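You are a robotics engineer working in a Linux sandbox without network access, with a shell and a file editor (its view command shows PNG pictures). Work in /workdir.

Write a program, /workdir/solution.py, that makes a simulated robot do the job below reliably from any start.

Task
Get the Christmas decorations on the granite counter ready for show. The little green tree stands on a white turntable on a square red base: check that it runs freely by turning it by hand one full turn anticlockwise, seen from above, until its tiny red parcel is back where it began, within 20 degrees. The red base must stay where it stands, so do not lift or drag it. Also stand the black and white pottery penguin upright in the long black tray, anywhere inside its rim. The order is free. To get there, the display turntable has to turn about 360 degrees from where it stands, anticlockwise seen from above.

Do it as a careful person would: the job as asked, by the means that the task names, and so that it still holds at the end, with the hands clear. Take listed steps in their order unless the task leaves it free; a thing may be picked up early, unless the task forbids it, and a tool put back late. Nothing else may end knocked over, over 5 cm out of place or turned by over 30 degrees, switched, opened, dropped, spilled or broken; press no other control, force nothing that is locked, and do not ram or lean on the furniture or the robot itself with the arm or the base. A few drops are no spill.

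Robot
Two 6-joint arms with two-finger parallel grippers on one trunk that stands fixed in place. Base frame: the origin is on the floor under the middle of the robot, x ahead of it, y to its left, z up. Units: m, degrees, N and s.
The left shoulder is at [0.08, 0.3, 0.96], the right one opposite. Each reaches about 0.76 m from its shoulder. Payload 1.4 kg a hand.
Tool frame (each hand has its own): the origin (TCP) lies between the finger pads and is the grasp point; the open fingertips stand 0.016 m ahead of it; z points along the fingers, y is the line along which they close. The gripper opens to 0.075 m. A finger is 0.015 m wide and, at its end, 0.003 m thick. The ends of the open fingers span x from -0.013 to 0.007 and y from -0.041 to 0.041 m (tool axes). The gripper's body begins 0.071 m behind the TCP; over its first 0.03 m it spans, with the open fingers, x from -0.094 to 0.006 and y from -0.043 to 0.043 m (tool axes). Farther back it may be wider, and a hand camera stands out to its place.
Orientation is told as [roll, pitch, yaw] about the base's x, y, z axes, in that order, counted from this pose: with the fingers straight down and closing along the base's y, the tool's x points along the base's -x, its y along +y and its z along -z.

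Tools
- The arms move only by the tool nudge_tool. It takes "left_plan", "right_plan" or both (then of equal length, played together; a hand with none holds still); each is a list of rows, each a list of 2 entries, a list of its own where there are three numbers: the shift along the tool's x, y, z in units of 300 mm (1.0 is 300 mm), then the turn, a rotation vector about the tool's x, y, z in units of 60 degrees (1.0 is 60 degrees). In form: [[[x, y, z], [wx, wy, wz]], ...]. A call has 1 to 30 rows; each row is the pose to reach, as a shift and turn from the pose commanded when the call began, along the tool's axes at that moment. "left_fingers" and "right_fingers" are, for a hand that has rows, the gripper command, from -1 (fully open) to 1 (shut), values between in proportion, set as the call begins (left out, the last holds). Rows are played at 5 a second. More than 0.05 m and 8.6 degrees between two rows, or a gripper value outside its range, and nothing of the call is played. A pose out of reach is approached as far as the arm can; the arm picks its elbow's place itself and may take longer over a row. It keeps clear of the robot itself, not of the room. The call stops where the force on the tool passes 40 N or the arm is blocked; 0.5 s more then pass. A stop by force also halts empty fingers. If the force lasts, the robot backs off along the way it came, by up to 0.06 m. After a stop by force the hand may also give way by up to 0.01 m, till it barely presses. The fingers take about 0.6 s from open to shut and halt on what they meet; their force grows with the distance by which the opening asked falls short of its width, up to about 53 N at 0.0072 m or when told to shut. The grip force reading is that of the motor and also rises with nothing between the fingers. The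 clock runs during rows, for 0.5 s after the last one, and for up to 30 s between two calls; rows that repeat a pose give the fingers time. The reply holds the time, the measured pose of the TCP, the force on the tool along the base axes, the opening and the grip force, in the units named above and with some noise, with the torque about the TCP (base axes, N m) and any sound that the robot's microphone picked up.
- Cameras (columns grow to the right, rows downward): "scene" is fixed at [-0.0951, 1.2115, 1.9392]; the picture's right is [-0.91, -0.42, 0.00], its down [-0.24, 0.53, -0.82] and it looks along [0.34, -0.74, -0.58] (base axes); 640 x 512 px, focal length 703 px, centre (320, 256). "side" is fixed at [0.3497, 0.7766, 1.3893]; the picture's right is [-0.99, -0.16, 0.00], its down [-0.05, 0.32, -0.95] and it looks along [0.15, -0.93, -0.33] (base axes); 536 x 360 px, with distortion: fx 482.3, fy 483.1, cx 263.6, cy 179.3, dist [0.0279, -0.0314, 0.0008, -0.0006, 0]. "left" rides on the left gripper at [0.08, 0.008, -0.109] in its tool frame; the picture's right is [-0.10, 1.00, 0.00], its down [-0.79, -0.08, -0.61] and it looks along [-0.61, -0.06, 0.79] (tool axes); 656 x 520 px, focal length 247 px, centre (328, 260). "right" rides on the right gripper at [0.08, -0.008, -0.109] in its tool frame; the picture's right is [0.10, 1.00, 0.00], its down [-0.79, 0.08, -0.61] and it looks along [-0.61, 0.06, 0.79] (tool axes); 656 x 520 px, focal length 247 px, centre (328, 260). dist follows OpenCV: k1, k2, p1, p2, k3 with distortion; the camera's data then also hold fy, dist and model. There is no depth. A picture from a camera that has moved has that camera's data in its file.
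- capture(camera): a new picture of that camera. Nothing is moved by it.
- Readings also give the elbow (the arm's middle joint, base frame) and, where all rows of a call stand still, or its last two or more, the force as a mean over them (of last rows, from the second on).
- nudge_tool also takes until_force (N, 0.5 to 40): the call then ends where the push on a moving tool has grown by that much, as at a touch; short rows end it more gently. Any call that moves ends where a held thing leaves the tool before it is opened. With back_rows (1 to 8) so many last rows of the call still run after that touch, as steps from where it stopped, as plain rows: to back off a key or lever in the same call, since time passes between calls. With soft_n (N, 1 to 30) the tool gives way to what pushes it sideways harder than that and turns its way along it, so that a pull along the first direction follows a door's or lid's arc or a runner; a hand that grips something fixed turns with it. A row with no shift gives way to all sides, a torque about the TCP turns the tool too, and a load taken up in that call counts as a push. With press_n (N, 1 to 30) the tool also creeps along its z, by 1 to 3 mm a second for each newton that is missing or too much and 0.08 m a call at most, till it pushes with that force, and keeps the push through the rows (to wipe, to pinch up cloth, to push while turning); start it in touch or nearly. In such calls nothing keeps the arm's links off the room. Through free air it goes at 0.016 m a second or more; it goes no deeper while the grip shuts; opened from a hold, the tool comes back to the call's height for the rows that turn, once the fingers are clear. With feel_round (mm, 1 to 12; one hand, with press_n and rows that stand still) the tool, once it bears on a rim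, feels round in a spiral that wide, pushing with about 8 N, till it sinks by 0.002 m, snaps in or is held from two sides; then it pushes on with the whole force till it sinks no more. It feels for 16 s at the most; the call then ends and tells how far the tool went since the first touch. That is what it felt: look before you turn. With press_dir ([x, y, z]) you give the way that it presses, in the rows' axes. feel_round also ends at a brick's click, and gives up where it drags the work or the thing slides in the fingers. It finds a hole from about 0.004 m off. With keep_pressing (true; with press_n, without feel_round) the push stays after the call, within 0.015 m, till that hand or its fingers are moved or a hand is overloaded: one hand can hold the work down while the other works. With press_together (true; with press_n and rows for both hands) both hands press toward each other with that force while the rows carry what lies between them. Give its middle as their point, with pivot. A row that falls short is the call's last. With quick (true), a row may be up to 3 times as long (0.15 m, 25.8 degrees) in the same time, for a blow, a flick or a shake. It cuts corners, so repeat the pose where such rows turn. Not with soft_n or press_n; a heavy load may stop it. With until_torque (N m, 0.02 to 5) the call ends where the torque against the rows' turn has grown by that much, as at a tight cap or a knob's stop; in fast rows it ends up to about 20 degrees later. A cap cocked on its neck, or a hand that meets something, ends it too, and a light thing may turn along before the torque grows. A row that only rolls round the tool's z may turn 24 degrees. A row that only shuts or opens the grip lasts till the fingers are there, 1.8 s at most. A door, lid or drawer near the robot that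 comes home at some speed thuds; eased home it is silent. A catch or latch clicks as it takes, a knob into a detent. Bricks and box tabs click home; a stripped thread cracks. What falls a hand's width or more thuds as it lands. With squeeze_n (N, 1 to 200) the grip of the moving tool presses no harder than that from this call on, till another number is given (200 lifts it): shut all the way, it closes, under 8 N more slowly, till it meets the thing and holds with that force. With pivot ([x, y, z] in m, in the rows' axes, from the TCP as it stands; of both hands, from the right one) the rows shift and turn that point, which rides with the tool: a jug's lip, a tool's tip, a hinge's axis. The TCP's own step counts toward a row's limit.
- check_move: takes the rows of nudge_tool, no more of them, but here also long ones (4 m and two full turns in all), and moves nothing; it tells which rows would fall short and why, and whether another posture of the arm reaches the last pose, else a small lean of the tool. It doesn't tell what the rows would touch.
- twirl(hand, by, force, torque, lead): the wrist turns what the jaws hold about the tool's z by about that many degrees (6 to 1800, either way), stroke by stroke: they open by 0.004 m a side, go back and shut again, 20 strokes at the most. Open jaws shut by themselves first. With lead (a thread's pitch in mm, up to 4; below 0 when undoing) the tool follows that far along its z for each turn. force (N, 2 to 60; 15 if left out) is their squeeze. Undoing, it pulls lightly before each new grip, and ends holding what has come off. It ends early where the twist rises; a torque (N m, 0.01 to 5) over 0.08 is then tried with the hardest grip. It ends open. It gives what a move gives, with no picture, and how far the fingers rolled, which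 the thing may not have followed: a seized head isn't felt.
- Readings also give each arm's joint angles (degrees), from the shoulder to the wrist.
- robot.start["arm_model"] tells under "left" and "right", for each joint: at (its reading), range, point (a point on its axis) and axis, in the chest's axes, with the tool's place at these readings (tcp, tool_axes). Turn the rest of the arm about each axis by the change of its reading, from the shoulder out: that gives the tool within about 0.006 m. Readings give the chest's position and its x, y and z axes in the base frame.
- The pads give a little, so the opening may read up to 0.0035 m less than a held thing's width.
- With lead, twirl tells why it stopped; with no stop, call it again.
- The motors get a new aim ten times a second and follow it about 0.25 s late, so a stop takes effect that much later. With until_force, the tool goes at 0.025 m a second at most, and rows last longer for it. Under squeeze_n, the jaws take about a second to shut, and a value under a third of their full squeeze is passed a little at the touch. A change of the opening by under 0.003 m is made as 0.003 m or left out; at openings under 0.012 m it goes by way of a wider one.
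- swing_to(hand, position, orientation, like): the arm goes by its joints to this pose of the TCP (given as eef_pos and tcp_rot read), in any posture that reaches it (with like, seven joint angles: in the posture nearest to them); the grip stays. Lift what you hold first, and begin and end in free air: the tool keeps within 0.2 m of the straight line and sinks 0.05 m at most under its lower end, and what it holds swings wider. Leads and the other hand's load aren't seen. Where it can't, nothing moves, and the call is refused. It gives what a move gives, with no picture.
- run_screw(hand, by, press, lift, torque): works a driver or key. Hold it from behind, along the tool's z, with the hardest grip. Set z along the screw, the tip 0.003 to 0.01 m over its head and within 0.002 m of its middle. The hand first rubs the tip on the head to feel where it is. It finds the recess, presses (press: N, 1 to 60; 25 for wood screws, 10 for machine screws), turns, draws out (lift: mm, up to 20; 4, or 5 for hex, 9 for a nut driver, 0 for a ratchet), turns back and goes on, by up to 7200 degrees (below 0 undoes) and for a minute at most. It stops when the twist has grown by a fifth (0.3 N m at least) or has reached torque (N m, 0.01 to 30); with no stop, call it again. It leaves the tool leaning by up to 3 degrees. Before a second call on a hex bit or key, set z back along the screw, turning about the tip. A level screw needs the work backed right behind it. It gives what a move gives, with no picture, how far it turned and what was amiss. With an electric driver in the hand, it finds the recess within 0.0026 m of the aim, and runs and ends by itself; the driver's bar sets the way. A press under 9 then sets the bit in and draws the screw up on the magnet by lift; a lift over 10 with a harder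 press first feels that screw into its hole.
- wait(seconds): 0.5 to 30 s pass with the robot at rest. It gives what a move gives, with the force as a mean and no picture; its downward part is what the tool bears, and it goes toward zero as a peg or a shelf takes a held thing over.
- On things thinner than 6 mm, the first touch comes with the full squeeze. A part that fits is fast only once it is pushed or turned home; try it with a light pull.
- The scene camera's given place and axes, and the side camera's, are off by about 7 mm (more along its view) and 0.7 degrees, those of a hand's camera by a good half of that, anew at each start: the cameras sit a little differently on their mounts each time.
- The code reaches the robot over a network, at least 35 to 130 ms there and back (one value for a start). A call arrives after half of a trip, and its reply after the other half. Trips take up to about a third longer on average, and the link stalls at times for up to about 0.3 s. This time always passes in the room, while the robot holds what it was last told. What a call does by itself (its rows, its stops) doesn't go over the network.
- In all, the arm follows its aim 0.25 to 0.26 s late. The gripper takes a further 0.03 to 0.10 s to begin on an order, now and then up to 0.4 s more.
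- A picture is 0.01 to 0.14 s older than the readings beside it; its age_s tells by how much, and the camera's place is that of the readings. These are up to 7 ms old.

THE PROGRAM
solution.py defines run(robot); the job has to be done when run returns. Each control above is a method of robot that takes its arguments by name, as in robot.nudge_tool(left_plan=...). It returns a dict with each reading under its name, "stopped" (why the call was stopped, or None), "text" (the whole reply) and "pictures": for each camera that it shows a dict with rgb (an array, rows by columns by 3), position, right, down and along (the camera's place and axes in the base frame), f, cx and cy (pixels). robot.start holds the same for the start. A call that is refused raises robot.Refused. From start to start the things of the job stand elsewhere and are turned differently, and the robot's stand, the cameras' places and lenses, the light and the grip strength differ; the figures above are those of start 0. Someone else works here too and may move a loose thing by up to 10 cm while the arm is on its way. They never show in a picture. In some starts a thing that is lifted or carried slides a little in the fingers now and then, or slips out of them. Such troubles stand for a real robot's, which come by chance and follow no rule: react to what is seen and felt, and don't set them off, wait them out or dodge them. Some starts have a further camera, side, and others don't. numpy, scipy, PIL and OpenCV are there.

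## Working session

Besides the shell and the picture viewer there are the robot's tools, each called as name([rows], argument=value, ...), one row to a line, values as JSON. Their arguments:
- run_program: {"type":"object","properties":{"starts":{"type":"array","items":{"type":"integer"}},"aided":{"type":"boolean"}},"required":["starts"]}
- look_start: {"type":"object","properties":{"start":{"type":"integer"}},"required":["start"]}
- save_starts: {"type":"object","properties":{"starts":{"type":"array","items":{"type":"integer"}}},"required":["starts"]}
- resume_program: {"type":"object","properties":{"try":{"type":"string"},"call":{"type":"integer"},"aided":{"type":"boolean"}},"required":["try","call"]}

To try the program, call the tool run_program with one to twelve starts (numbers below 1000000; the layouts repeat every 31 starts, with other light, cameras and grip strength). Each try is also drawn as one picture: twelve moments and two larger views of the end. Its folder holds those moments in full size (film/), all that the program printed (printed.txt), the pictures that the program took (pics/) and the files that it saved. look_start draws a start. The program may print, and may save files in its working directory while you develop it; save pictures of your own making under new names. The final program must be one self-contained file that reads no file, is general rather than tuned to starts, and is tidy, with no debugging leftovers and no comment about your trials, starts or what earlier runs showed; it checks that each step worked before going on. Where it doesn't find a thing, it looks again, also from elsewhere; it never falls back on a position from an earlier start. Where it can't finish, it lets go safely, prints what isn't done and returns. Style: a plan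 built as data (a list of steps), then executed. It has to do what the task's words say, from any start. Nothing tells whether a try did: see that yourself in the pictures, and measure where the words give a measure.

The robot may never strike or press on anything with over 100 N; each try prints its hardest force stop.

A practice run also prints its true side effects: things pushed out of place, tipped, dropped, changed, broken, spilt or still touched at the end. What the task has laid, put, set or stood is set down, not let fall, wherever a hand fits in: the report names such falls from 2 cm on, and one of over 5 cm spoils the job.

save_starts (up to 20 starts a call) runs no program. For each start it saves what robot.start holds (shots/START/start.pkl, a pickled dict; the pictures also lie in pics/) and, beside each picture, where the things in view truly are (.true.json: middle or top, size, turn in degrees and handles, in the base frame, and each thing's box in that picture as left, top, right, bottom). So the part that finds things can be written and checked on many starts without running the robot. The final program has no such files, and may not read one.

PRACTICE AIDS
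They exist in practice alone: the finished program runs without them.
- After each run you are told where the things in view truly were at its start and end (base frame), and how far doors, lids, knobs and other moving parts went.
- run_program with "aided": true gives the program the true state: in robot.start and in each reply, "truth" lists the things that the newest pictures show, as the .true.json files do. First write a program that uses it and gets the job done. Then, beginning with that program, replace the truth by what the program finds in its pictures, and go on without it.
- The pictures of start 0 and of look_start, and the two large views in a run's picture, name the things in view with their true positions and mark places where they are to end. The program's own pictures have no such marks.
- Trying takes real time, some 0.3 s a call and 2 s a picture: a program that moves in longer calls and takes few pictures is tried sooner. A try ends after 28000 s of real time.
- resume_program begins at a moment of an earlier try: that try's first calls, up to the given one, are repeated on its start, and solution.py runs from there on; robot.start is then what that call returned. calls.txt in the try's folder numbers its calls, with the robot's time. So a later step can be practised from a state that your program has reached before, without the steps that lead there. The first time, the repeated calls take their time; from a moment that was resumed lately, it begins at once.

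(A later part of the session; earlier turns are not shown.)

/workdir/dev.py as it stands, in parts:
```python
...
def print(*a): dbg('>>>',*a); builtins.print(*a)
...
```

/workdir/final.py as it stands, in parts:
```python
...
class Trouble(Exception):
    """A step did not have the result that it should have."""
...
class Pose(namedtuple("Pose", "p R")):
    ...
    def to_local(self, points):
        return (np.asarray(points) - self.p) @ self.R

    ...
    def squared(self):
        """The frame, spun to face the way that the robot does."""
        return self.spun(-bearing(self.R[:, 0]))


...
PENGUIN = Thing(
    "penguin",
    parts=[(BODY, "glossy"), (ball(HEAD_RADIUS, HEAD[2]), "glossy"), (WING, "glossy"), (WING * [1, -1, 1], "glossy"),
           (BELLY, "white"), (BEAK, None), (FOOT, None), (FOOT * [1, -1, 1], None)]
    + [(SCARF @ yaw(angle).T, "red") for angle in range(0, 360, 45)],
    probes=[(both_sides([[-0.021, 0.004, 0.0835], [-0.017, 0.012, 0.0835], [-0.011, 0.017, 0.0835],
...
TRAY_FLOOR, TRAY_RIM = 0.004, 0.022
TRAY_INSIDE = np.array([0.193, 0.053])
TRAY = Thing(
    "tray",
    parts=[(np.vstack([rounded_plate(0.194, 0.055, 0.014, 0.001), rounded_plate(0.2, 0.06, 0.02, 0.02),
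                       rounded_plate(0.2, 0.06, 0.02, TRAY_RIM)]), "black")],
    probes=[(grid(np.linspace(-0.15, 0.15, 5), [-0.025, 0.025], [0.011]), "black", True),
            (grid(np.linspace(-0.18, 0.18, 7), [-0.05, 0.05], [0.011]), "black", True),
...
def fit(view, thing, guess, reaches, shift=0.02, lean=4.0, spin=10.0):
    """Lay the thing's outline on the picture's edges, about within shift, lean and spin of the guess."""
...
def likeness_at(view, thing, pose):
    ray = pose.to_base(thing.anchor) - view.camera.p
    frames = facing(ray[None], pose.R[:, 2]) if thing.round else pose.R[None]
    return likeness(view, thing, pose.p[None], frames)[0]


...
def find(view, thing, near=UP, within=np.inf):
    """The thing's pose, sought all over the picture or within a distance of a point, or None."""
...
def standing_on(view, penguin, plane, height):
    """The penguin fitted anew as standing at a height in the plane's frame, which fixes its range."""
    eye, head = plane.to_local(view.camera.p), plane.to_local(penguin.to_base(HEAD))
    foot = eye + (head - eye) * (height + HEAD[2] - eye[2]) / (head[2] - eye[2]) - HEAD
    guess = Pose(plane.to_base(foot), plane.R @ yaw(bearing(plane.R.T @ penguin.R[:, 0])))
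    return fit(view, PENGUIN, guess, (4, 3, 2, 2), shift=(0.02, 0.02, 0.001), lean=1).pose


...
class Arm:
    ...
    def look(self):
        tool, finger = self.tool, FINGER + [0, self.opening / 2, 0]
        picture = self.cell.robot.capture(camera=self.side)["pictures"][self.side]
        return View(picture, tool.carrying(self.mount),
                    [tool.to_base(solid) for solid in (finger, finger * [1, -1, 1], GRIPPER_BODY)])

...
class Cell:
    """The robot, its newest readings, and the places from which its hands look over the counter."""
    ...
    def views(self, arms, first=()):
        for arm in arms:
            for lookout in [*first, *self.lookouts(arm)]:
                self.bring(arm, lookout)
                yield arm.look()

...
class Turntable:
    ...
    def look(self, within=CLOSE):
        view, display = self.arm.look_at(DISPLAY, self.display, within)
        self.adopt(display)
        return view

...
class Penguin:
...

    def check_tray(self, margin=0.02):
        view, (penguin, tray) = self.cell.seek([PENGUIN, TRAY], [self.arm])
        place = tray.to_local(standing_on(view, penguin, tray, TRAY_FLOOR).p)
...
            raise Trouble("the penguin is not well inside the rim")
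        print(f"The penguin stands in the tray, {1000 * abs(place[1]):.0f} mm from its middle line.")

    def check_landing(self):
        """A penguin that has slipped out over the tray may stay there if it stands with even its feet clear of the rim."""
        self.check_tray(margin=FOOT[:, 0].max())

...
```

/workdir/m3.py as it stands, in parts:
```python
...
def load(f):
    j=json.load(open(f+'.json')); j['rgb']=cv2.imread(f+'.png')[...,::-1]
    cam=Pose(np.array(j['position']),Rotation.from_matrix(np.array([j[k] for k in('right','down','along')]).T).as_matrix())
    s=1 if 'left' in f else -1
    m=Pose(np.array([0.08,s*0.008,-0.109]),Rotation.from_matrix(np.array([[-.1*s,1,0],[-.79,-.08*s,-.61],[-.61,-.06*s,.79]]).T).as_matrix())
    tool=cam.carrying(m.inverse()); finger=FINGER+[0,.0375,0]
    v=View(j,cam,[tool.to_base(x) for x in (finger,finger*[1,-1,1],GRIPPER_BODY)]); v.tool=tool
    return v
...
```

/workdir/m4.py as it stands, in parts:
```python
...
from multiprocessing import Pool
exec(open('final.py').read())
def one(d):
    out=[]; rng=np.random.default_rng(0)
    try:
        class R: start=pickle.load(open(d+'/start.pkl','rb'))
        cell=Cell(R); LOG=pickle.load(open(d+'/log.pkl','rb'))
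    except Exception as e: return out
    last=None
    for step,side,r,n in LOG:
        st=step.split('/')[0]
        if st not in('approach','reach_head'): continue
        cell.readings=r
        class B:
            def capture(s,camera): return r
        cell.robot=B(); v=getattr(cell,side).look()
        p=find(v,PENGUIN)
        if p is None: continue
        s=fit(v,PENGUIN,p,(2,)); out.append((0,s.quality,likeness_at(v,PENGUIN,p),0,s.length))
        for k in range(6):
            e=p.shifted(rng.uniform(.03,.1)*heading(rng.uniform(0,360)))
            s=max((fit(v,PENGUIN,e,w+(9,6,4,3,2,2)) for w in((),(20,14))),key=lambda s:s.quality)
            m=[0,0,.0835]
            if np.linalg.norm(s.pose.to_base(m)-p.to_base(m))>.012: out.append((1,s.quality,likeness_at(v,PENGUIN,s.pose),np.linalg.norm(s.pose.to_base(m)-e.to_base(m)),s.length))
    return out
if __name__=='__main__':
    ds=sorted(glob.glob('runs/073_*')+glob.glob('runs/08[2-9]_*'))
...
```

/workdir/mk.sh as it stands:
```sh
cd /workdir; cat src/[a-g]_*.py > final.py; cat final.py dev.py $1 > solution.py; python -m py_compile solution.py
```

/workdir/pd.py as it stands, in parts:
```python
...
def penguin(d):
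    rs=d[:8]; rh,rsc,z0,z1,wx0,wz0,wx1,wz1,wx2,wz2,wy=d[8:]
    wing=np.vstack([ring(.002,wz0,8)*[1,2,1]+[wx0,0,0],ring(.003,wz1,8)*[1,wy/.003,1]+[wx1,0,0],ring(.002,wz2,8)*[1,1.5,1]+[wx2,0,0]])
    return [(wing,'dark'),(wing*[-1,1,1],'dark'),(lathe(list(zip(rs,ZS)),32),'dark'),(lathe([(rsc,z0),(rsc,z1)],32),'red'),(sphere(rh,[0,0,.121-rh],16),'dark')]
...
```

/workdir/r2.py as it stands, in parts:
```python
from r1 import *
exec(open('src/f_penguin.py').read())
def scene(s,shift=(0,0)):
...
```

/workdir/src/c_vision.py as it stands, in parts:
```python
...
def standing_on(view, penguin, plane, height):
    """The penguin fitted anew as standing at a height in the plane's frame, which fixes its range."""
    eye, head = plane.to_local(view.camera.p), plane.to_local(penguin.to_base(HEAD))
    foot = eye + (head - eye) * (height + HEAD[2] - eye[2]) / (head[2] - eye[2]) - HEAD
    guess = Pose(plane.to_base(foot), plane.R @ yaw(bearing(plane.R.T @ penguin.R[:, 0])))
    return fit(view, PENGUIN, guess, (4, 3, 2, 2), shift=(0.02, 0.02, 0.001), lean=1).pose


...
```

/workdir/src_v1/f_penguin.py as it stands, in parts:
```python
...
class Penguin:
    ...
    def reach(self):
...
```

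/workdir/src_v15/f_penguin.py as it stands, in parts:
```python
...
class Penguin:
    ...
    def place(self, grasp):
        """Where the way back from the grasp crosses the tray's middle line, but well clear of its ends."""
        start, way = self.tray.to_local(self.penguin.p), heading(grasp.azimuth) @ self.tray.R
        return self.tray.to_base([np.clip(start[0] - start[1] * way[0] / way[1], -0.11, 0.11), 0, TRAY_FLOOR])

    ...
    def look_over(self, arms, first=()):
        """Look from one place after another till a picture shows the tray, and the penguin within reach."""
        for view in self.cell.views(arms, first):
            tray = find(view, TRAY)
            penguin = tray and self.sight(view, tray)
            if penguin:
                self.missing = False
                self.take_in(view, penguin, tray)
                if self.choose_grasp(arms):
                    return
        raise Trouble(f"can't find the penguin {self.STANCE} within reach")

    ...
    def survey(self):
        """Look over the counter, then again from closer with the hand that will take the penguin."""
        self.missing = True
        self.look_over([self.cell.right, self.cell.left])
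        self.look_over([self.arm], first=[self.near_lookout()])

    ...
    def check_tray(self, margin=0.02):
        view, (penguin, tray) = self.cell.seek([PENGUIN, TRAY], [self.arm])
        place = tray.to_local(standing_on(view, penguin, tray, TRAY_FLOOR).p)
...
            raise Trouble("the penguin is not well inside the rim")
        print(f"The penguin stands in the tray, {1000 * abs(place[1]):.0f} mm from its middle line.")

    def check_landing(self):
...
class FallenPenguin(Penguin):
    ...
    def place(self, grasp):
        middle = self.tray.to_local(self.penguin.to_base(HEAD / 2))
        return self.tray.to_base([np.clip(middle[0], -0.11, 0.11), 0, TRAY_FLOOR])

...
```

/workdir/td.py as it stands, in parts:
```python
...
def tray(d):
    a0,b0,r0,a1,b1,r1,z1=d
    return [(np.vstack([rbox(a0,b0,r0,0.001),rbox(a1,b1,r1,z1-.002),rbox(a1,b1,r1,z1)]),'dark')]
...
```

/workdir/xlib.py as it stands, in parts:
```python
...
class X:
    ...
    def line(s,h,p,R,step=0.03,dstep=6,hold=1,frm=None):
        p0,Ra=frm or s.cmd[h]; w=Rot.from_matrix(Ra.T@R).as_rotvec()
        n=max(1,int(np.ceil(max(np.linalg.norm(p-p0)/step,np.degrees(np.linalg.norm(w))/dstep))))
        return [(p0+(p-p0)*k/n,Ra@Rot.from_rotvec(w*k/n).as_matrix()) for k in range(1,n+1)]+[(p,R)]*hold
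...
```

```bash
cd /workdir; grep "find penguin\|find tray\|GRASP" runs/091_start254/out.txt | head -12 | cut -c1-230; echo; grep "find penguin\|find tray\|GRASP" runs/087_start6/out.txt | head -8 | cut -c1-230
```

```text
    find tray: [ 0.5436 -0.0487  0.9166] tilt 4 q 0.87 l 0.65 | true [0.55, -0.047, 0.945] -90.0 0
    find penguin: [0.9051 0.0659 0.8534] tilt 5 q 0.75 l 0.95 yaw -151 head in tool [-234.2  110.9  552.1] | true [0.758, 0.0, 0.994] -158.0 0
    GRASP left az -30 dip 1 roll 0 short 0.016 gaps [  3.  30.  16.   8. 105.  24.] sides (0.029, 0.0375) penguin [ 0.7581 -0.0017  0.9012] yaw 206 place [0.5452 0.0612 0.9213] post [-0.077 -0.067  0.005]
    find tray: [ 0.5464 -0.0353  0.9098] tilt 4 q 0.94 l 0.79 | true [0.55, -0.047, 0.945] -90.0 0
    find penguin: [0.7633 0.0029 0.8976] tilt 5 q 1.00 l 0.82 yaw -159 head in tool [-149.3   62.4  373.8] | true [0.758, 0.0, 0.994] -158.0 0
    GRASP left az -24 dip -5 roll -35 short 0.007 gaps [ 1. 33. 10.  8. 98. 27.] sides (0.0375, 0.029) penguin [0.7644 0.0019 0.8968] yaw 201 place [0.5501 0.0744 0.9179] post [-0.082 -0.065  0.004]
    find penguin: [0.7647 0.006  0.9145] tilt 3 q 0.87 l 0.83 yaw -159 head in tool [ 12.7 -12.1 118.5] | true [0.758, 0.0, 0.994] -158.0 0
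    GRASP left az -12 dip -2 roll -35 short 0.007 gaps [  4.  88.   8.   8. 127.  20.] sides (0.0375, 0.029) penguin [0.7647 0.006  0.9145] yaw 201 place [0.5491 0.0516 0.9285] post [-0.083 -0.065  0.003]
    GRASP left az -12 dip -2 roll -35 short 0.007 gaps [  4.  88.   8.   8. 126.  22.] sides (0.0375, 0.029) penguin [0.7682 0.0055 0.915 ] yaw 201 place [0.5525 0.051  0.9247] post [-0.083 -0.064 -0.   ]
    GRASP left az -12 dip -5 roll -35 short 0.007 gaps [  2.  81.   8.   8. 126.  21.] sides (0.0375, 0.029) penguin [0.7719 0.0086 0.9182] yaw 201 place [0.5562 0.0541 0.9281] post [-0.083 -0.064  0.   ]
    find tray: [ 0.5437 -0.0484  0.9163] tilt 4 q 0.90 l 0.65 | true [0.55, -0.047, 0.945] -90.0 0
    find penguin: [0.747  0.0138 0.9019] tilt 3 q 0.97 l 0.88 yaw -147 head in tool [-163.6  102.4  394.3] | true [0.743, 0.015, 0.994] -148.0 0

    find tray: [ 0.5443 -0.0481  0.9164] tilt 5 q 0.89 l 0.74 | true [0.55, -0.047, 0.945] -90.0 0
    find penguin: [0.9256 0.0654 0.8473] tilt 2 q 0.70 l 0.32 yaw -124 head in tool [-245.1  113.9  564.5] | true [0.762, -0.008, 0.994] -141.0 0
    GRASP left az -12 dip -2 roll -35 short 0.013 gaps [  2.  64.  12.   8. 127.  14.] sides (0.029, 0.0375) penguin [ 0.7651 -0.0076  0.8998] yaw 222 place [0.5456 0.0392 0.921 ] post [-0.082 -0.06   0.006]
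    find tray: [ 0.5474 -0.0355  0.9078] tilt 4 q 0.89 l 0.84 | true [0.55, -0.047, 0.945] -90.0 0
    find penguin: [ 0.7714 -0.0075  0.8951] tilt 2 q 0.88 l 0.53 yaw -140 head in tool [-147.9   66.3  377.6] | true [0.762, -0.008, 0.994] -141.0 0
    GRASP left az -12 dip -2 roll -35 short 0.013 gaps [  0.  66.   8.   8. 132.  14.] sides (0.029, 0.0375) penguin [ 0.767  -0.0064  0.8951] yaw 221 place [0.5501 0.0391 0.9148] post [-0.086 -0.057  0.004]
    find penguin: [ 0.7704 -0.0015  0.9121] tilt 3 q 0.89 l 0.44 yaw -142 head in tool [  4.7 -35.6 126.3] | true [0.762, -0.008, 0.994] -141.0 0
    GRASP left az -12 dip -2 roll -35 short 0.013 gaps [  0.  66.   8.   8. 132.  13.] sides (0.029, 0.0375) penguin [ 0.7704 -0.0015  0.9121] yaw 218 place [0.5532 0.0443 0.9272] post [-0.086 -0.057  0.003]
```

```bash
cd /workdir; cat > m5.py <<'E'
import pickle,cv2,glob,sys,numpy as np
from multiprocessing import Pool
src=open('final.py').read().replace("shift=(0.02, 0.02, 0.001), lean=1).pose","shift=(0.02, 0.02, 0.001), lean=1)")
exec(src)
def one(d):
    out=[]
    try:
        class R: start=pickle.load(open(d+'/start.pkl','rb'))
        cell=Cell(R); LOG=pickle.load(open(d+'/log.pkl','rb'))
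    except Exception as e: return out
    for step,side,r,n in LOG:
        st=step.split('/')[0]
        if st not in('survey','check_tray','check_landing'): continue
        if '279' in d and n>135: continue
        cell.readings=r
        class B:
            def capture(s,camera): return r
        cell.robot=B(); v=getattr(cell,side).look()
        p=find(v,PENGUIN); t=p and find(v,TRAY)
        if not t: continue
        s=standing_on(v,p,t.squared(),0 if st=='survey' else TRAY_FLOOR)
        out.append((round(s.quality,2),round(likeness_at(v,PENGUIN,s.pose),2),round(fit(v,PENGUIN,p,(2,)).quality,2),round(t.to_local(p.p)[2],3),d[5:],st,n))
    return out
if __name__=='__main__':
    ds=sorted(glob.glob('runs/097_*')+glob.glob('runs/08[1-9]_*')+glob.glob('runs/091_*')+['runs/048_start7','runs/076_start6'])
    with Pool(2) as p: a=sum(p.map(one,ds,1),[])
    print(len(a))
    for x in sorted(a)[:32]: print(*x)
E
time OMP_NUM_THREADS=1 python m5.py
```

```text
163
0.08 0.0 0.46 0.038 048_start7 survey 49
0.1 0.01 0.44 0.035 048_start7 survey 43
0.16 0.01 0.49 -0.06 097_start279 survey 101
0.17 0.0 0.57 -0.065 097_start279 survey 116
0.19 0.01 0.52 -0.07 097_start279 survey 97
0.25 0.07 0.48 -0.023 086_start6 survey 16
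0.36 0.07 0.51 -0.025 081_start262 survey 16
0.46 0.12 0.48 -0.006 081_start262 survey 44
0.47 0.14 0.33 -0.033 076_start6 survey 3
0.49 0.11 0.48 0.0 081_start262 survey 3
0.5 0.48 0.86 -0.01 097_start284 check_tray 80
0.54 0.59 0.91 -0.007 097_start282 check_tray 109
0.55 0.53 0.9 -0.017 082_start998 survey 3
0.56 0.15 0.65 -0.041 076_start6 survey 18
0.57 0.15 0.63 -0.041 086_start6 survey 47
0.57 0.15 0.64 -0.042 086_start6 survey 3
0.57 0.16 0.63 -0.039 086_start6 survey 29
0.58 0.15 0.7 -0.039 087_start6 survey 3
0.59 0.16 0.6 -0.038 076_start6 survey 33
0.63 0.44 0.75 -0.026 076_start6 survey 51
0.64 0.61 0.69 -0.002 097_start278 check_tray 79
0.64 0.68 0.63 -0.001 082_start1006 check_tray 38
0.65 0.56 0.74 -0.015 081_start262 survey 5
0.66 0.11 0.65 -0.04 076_start6 survey 49
0.67 0.93 0.92 -0.016 081_start262 survey 9
0.68 0.66 0.75 -0.008 081_start262 survey 33
0.68 0.94 0.82 -0.008 097_start286 survey 80
0.69 0.7 0.72 0.004 097_start283 check_tray 88
0.69 0.84 0.91 -0.017 081_start262 survey 37
0.7 0.44 0.75 -0.036 091_start254 survey 3
0.71 0.58 0.96 0.014 082_start1080 check_tray 30
0.71 0.7 0.76 -0.009 081_start262 survey 46
real	4m6.800s
user	7m55.900s
sys	0m1.928s
```

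```bash
cd /workdir; python - <<'E'
def sub(f,*pairs):
    s=open('src/'+f).read()
    for old,new in pairs:
        assert s.count(old)==1,(f,old); s=s.replace(old,new)
    open('src/'+f,'w').write(s)
sub('c_vision.py',
('''"""The penguin fitted anew as standing at a height in the plane's frame, which fixes its range."""''',
 '''"""The penguin fitted anew as standing at a height in the plane's frame, which fixes its range, or None."""'''),
('''    return fit(view, PENGUIN, guess, (4, 3, 2, 2), shift=(0.02, 0.02, 0.001), lean=1).pose
''','''    pose, quality, _ = fit(view, PENGUIN, guess, (4, 3, 2, 2), shift=(0.02, 0.02, 0.001), lean=1)
    return pose if quality > 0.3 else None
'''))
sub('f_penguin.py',
('''within reach."""
        for view in self.cell.views(arms, first):
''','''within reach."""
        self.missing = True
        for view in self.cell.views(arms, first):
'''),
('''        self.missing = True
        self.look_over([self.cell.right''','''        self.look_over([self.cell.right'''),
('''        place = tray.to_local(standing_on(view, penguin, tray, TRAY_FLOOR).p)
        if np.any(np.abs(place[:2]) > TRAY_INSIDE - margin):
            raise Trouble("the penguin is not well inside the rim")
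        print(f"The penguin stands in the tray, {1000 * abs(place[1]):.0f} mm from its middle line.")
''','''        penguin = standing_on(view, penguin, tray, TRAY_FLOOR)
        if penguin is None or np.any(np.abs(tray.to_local(penguin.p)[:2]) > TRAY_INSIDE - margin):
            raise Trouble("the penguin doesn't stand well inside the rim")
        print(f"The penguin stands in the tray, {1000 * abs(tray.to_local(penguin.p)[1]):.0f} mm from its middle line.")
'''))
E
echo "097_start279 255.2" >> resume_from.txt; sh mk.sh xx.py
```

```text
(no output)
```

resume_program(try="097_start279", call=78, aided=true)

```text
start 279: the program ran to its end; ended at 440 s after 53 calls; force stops 0; side effects: none; picture: runs/098_start279/film.png
truly, at the start (base frame, m): display turntable middle [0.55, 0.167, 1.014], turned to 0.0 degrees (shut 0.0, open 360.0); pottery penguin middle [0.682, -0.059, 0.994], turned 82.0 degrees; black tray top [0.546, -0.133, 0.938], turned 88.0 degrees; turning tree display middle [0.55, 0.168, 0.959], turned -90.0 degrees; left stocking holder middle [0.245, -0.59, 0.893], turned -90.0 degrees; long black tray middle [0.546, -0.133, 0.945], turned 88.0 degrees; stocking loop middle [0.21, -0.591, 0.844], turned -91.0 degrees; tall cookie tin middle [0.6, 0.413, 1.048], turned -90.0 degrees; cookie tin lid middle [0.6, 0.413, 1.155], turned -90.0 degrees; near cupboard left door middle [0.493, 0.348, 0.509], turned to 0.0 degrees (shut 0.0, open 88.0); left christmas stocking middle [0.212, -0.588, 0.558], its own corners [[0.249, -0.492, 0.457], [0.196, -0.63, 0.342], [0.167, -0.702, 0.735], [0.212, -0.588, 0.821]], 20% lying open; near cupboard right door middle [0.493, -0.17, 0.509], turned to 0.0 degrees (shut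 0.0, open 88.0)
truly, at the end (base frame, m): display turntable middle [0.551, 0.167, 1.014], turned to 360.6 degrees (shut 0.0, open 360.0); pottery penguin middle [0.54, -0.035, 0.998], turned 104.0 degrees; black tray top [0.536, -0.132, 0.938], turned 90.0 degrees; turning display switch middle [0.545, 0.231, 0.958], slid to 0.0 (shut 0.0, open 0.01); long black tray middle [0.536, -0.132, 0.945], turned 90.0 degrees; turning tree display middle [0.55, 0.168, 0.959], turned -90.0 degrees; tall cookie tin middle [0.6, 0.413, 1.048], turned -90.0 degrees; cookie tin lid middle [0.6, 0.413, 1.155], turned -90.0 degrees; left stocking holder middle [0.245, -0.59, 0.893], turned -90.0 degrees; stocking loop middle [0.21, -0.591, 0.844], turned -91.0 degrees
truly, parts that move: display turntable turns from 0 (shut) to 360 (open) degrees: 0 at the start, 0 to 360.7 on the way, 360.6 at the end; near cupboard left door turns from 0 (shut) to 88 (open) degrees: 0 at the start, 0 to 0 on the way, 0 at the end; near cupboard right door turns from 0 (shut) to 88 (open) degrees: 0 at the start, 0 to 0 on the way, 0 at the end; turning display switch slides from 0 (shut) to 10 (open) mm: 0 at the start, 0 to 0 on the way, 0 at the end
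Survey: can't find the penguin standing within reach.
The penguin stands in the tray, 18 mm from its middle line.
```

```bash
cd /workdir; cut -c1-200 runs/098_start279/out.txt | grep -v "bring \|park\|post:\|tree display" | tail -32
```

```text
    GRASP left az -24 dip 39 roll 0 short 0.009 gaps [-15.  11.  84.  38. 156. 163.  64.  59.] sides (0.0375, 0.029) penguin [ 0.7398 -0.0317  0.969 ] yaw 177 place [ 0.5529 -0.0428  0.9363] post [-0.
#24 t=363.9 approach l at [0.5683 0.0239 1.0074] dip 39 az -24 lag [-3.2 -0.4  9. ] [ 0.4 -0.9 -0.4] F [-5.9, 2.0, -1.6] w 0.0671 g 0.1 el 66.5 
    track c [ 0.6678 -0.0124  0.9685] moved [-15.   5.  11.] axis 167 tilt 100 q 0.69 head in tool [-6.1 -1.3 80.5] | true [0.659, -0.007, 0.963] 99
#26 t=367.7 approach l at [0.5757 0.0202 1.0142] dip 38 az -24 lag [-0.9  1.1 10.6] [ 0.2 -1.3 -0.5] F [-5.3, 2.8, -1.0] w 0.0671 g 0.0 el 64.3 
    track c [ 0.6671 -0.013   0.9684] moved [-1. -1. -0.] axis 167 tilt 100 q 0.64 head in tool [ 6.6  0.6 78. ] | true [0.659, -0.007, 0.963] 99
#28 t=372.1 approach l at [0.5921 0.011  0.9973] dip 38 az -24 lag [-0.9  0.6 10. ] [ 0.2 -1.4 -0.3] F [-6.2, 3.5, -1.6] w 0.0671 g 0.1 el 59.8 
    track c [ 0.6649 -0.012   0.9686] moved [-2.  1.  0.] axis 166 tilt 100 q 0.60 head in tool [ 5.6  2.7 50.7] | true [0.659, -0.007, 0.963] 99
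#30 t=377.4 reach_head l at [ 0.6178 -0.0008  0.9747] dip 38 az -24 lag [ 0.5 -2.2 14.7] [-0.4 -1.8 -0.1] F [-5.6, 4.1, -1.8] w 0.0671 g 0.1 el 49.9 
    track c [ 0.6702 -0.0136  0.9696] moved [ 6. -2.  0.] axis 166 tilt 101 q 0.36 head in tool [ 1.2  2.9 18.8] | true [0.659, -0.007, 0.963] 99
#32 t=385.2 reach_head l at [ 0.6199 -0.0003  0.9696] dip 38 az -24 lag [ 0.  -1.8 15.1] [-0.3 -1.8  0.1] F [-8.1, 4.2, -2.4] w 0.0671 g 0.0 el 49.9 
    track c [ 0.6661 -0.0117  0.9692] moved [-4.  2. -0.] axis 166 tilt 101 q 0.30 head in tool [ 1.5  1.6 10.8] | true [0.659, -0.007, 0.963] 99
#34 t=390.1 grip l at [0.621  0.0004 0.9695] dip 38 az -24 lag [ 1.1 -1.1 15. ] [-0.2 -1.5 -0.1] F [-7.4, 3.2, 0.4] w 0.0413 g 13.6 el 49.1 
    follow penguin: NONE | true [0.661, -0.01, 0.963] 66.0 99
#36 t=395.7 lift l at [ 0.526  -0.0345  1.1116] dip 35 az -22 lag [ -3.9   2.7 -15.6] [ 1.7  2.1 -0.1] F [-3.3, 3.7, -5.0] w 0.0413 g 13.8 el 35.4 
#37 t=401.3 lift l at [ 0.5229 -0.034   1.1063] dip 20 az -21 lag [ -3.2   0.9 -25.4] [ 3.1  3.4 -0.4] F [5.3, -4.6, 0.8] w 0.0413 g 13.6 el 77.1 
#38 t=406.9 lift l at [ 0.5224 -0.0321  1.0959] dip -1 az -21 lag [ -0.2   0.3 -21.7] [ 2.9  2.9 -0.2] F [1.1, -0.3, -1.4] w 0.0413 g 13.9 el 105.1 
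    HANG dip 17 tilt 19 head [5. 1. 9.] | true [0.547, -0.037, 1.045] 17
#40 t=411.6 carry/bring_foot l at [ 0.5275 -0.0359  1.0989] dip 16 az -22 lag [ -6.8   1.4 -15.1] [ 2.5  1.6 -0.4] F [-4.1, 3.6, -5.8] w 0.0396 g 13.9 el 83.7 
    follow penguin: [ 0.5357 -0.0406  0.9833] tilt 0 q 0.72 l 0.56 yaw 103 head in tool [11.5 -0.8 13.5] | true [0.536, -0.038, 1.037] 103.0 1
#42 t=415.3 set_down l at [ 0.5273 -0.0344  1.0704] dip 16 az -22 lag [-8.3  0.6 -9.2] [ 2.3  1.4 -0.6] F [-0.5, 0.2, 0.8] w 0.0396 g 13.4 el 89.9 
#43 t=417.0 set_down/lower l at [ 0.5286 -0.0334  1.0665] dip 16 az -21 lag [-7.   1.6 -8.1] [ 2.1  1.3 -0.4] F [-1.7, -1.1, 0.9] w 0.0396 g 13.6 el 90.8 
#44 t=418.8 set_down/lower l at [ 0.5297 -0.0342  1.0609] dip 16 az -21 lag [-5.9  0.8 -8.7] [ 2.2  1.4 -0.4] F [0.8, -1.9, 0.8] w 0.0396 g 13.0 el 91.4 
#45 t=420.6 set_down/lower l at [ 0.5306 -0.0348  1.0607] dip 15 az -21 lag [-5.   0.2 -3.9] [ 1.5  0.5 -0.4] F [-1.3, 1.2, -1.0] w 0.0396 g 14.0 el 92.4 
#46 t=422.4 set_down/lower l at [ 0.5309 -0.0351  1.0604] dip 15 az -22 lag [-4.7 -0.1  0.8] [ 1.3  0.4 -0.6] F [0.8, -0.8, 1.0] w 0.0396 g 13.7 el 92.6 
#47 t=424.1 set_down/lower l at [ 0.5297 -0.0367  1.0606] dip 14 az -22 lag [-1.2 -1.6  0.2] [ 0.1 -0.1 -0.2] F [0.2, 0.1, -0.6] w 0.0396 g 13.1 el 92.7 
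    follow penguin: [ 0.5352 -0.041   0.9448] tilt 2 q 0.62 l 0.37 yaw 105 head in tool [12.  -1.  13.5] | true [0.54, -0.036, 0.999] 104.0 1
#49 t=426.3 let_go l at [ 0.5297 -0.0367  1.0607] dip 14 az -22 lag [-1.2 -1.6  0.3] [ 0.3 -0.3 -0.2] F [1.3, 0.0, 0.4] w 0.0666 g 0.1 el 92.7 
#50 t=430.1 let_go l at [ 0.4722 -0.0146  1.1199] dip 14 az -22 lag [ 2.6 -2.4  3. ] [ 0.1 -1.2 -0.5] F [4.2, -2.9, 2.0] w 0.0666 g 0.0 el 97.2 
    find penguin: [ 0.5513 -0.0415  0.9404] tilt 2 q 0.88 l 0.69 yaw -44 head in tool [ -45.1 -267.1  222.7] | true [0.54, -0.035, 0.998] 104.0 0
    find tray: [ 0.5362 -0.123   0.9493] tilt 3 q 0.82 l 0.18 | true [0.536, -0.132, 0.945] 90.0 0
>>> The penguin stands in the tray, 18 mm from its middle line.
TRUTH {'name': 'pottery penguin', 'centre': [0.54, -0.035, 0.998], 'size': [0.082, 0.067, 0.121], 'yaw': 104.0, 'tilt': 0, 'foot_top_z': [0.938, 1.059]}
```

```bash
cd /workdir; cp -r src src_v16; sh mk.sh
```

```text
(no output)
```

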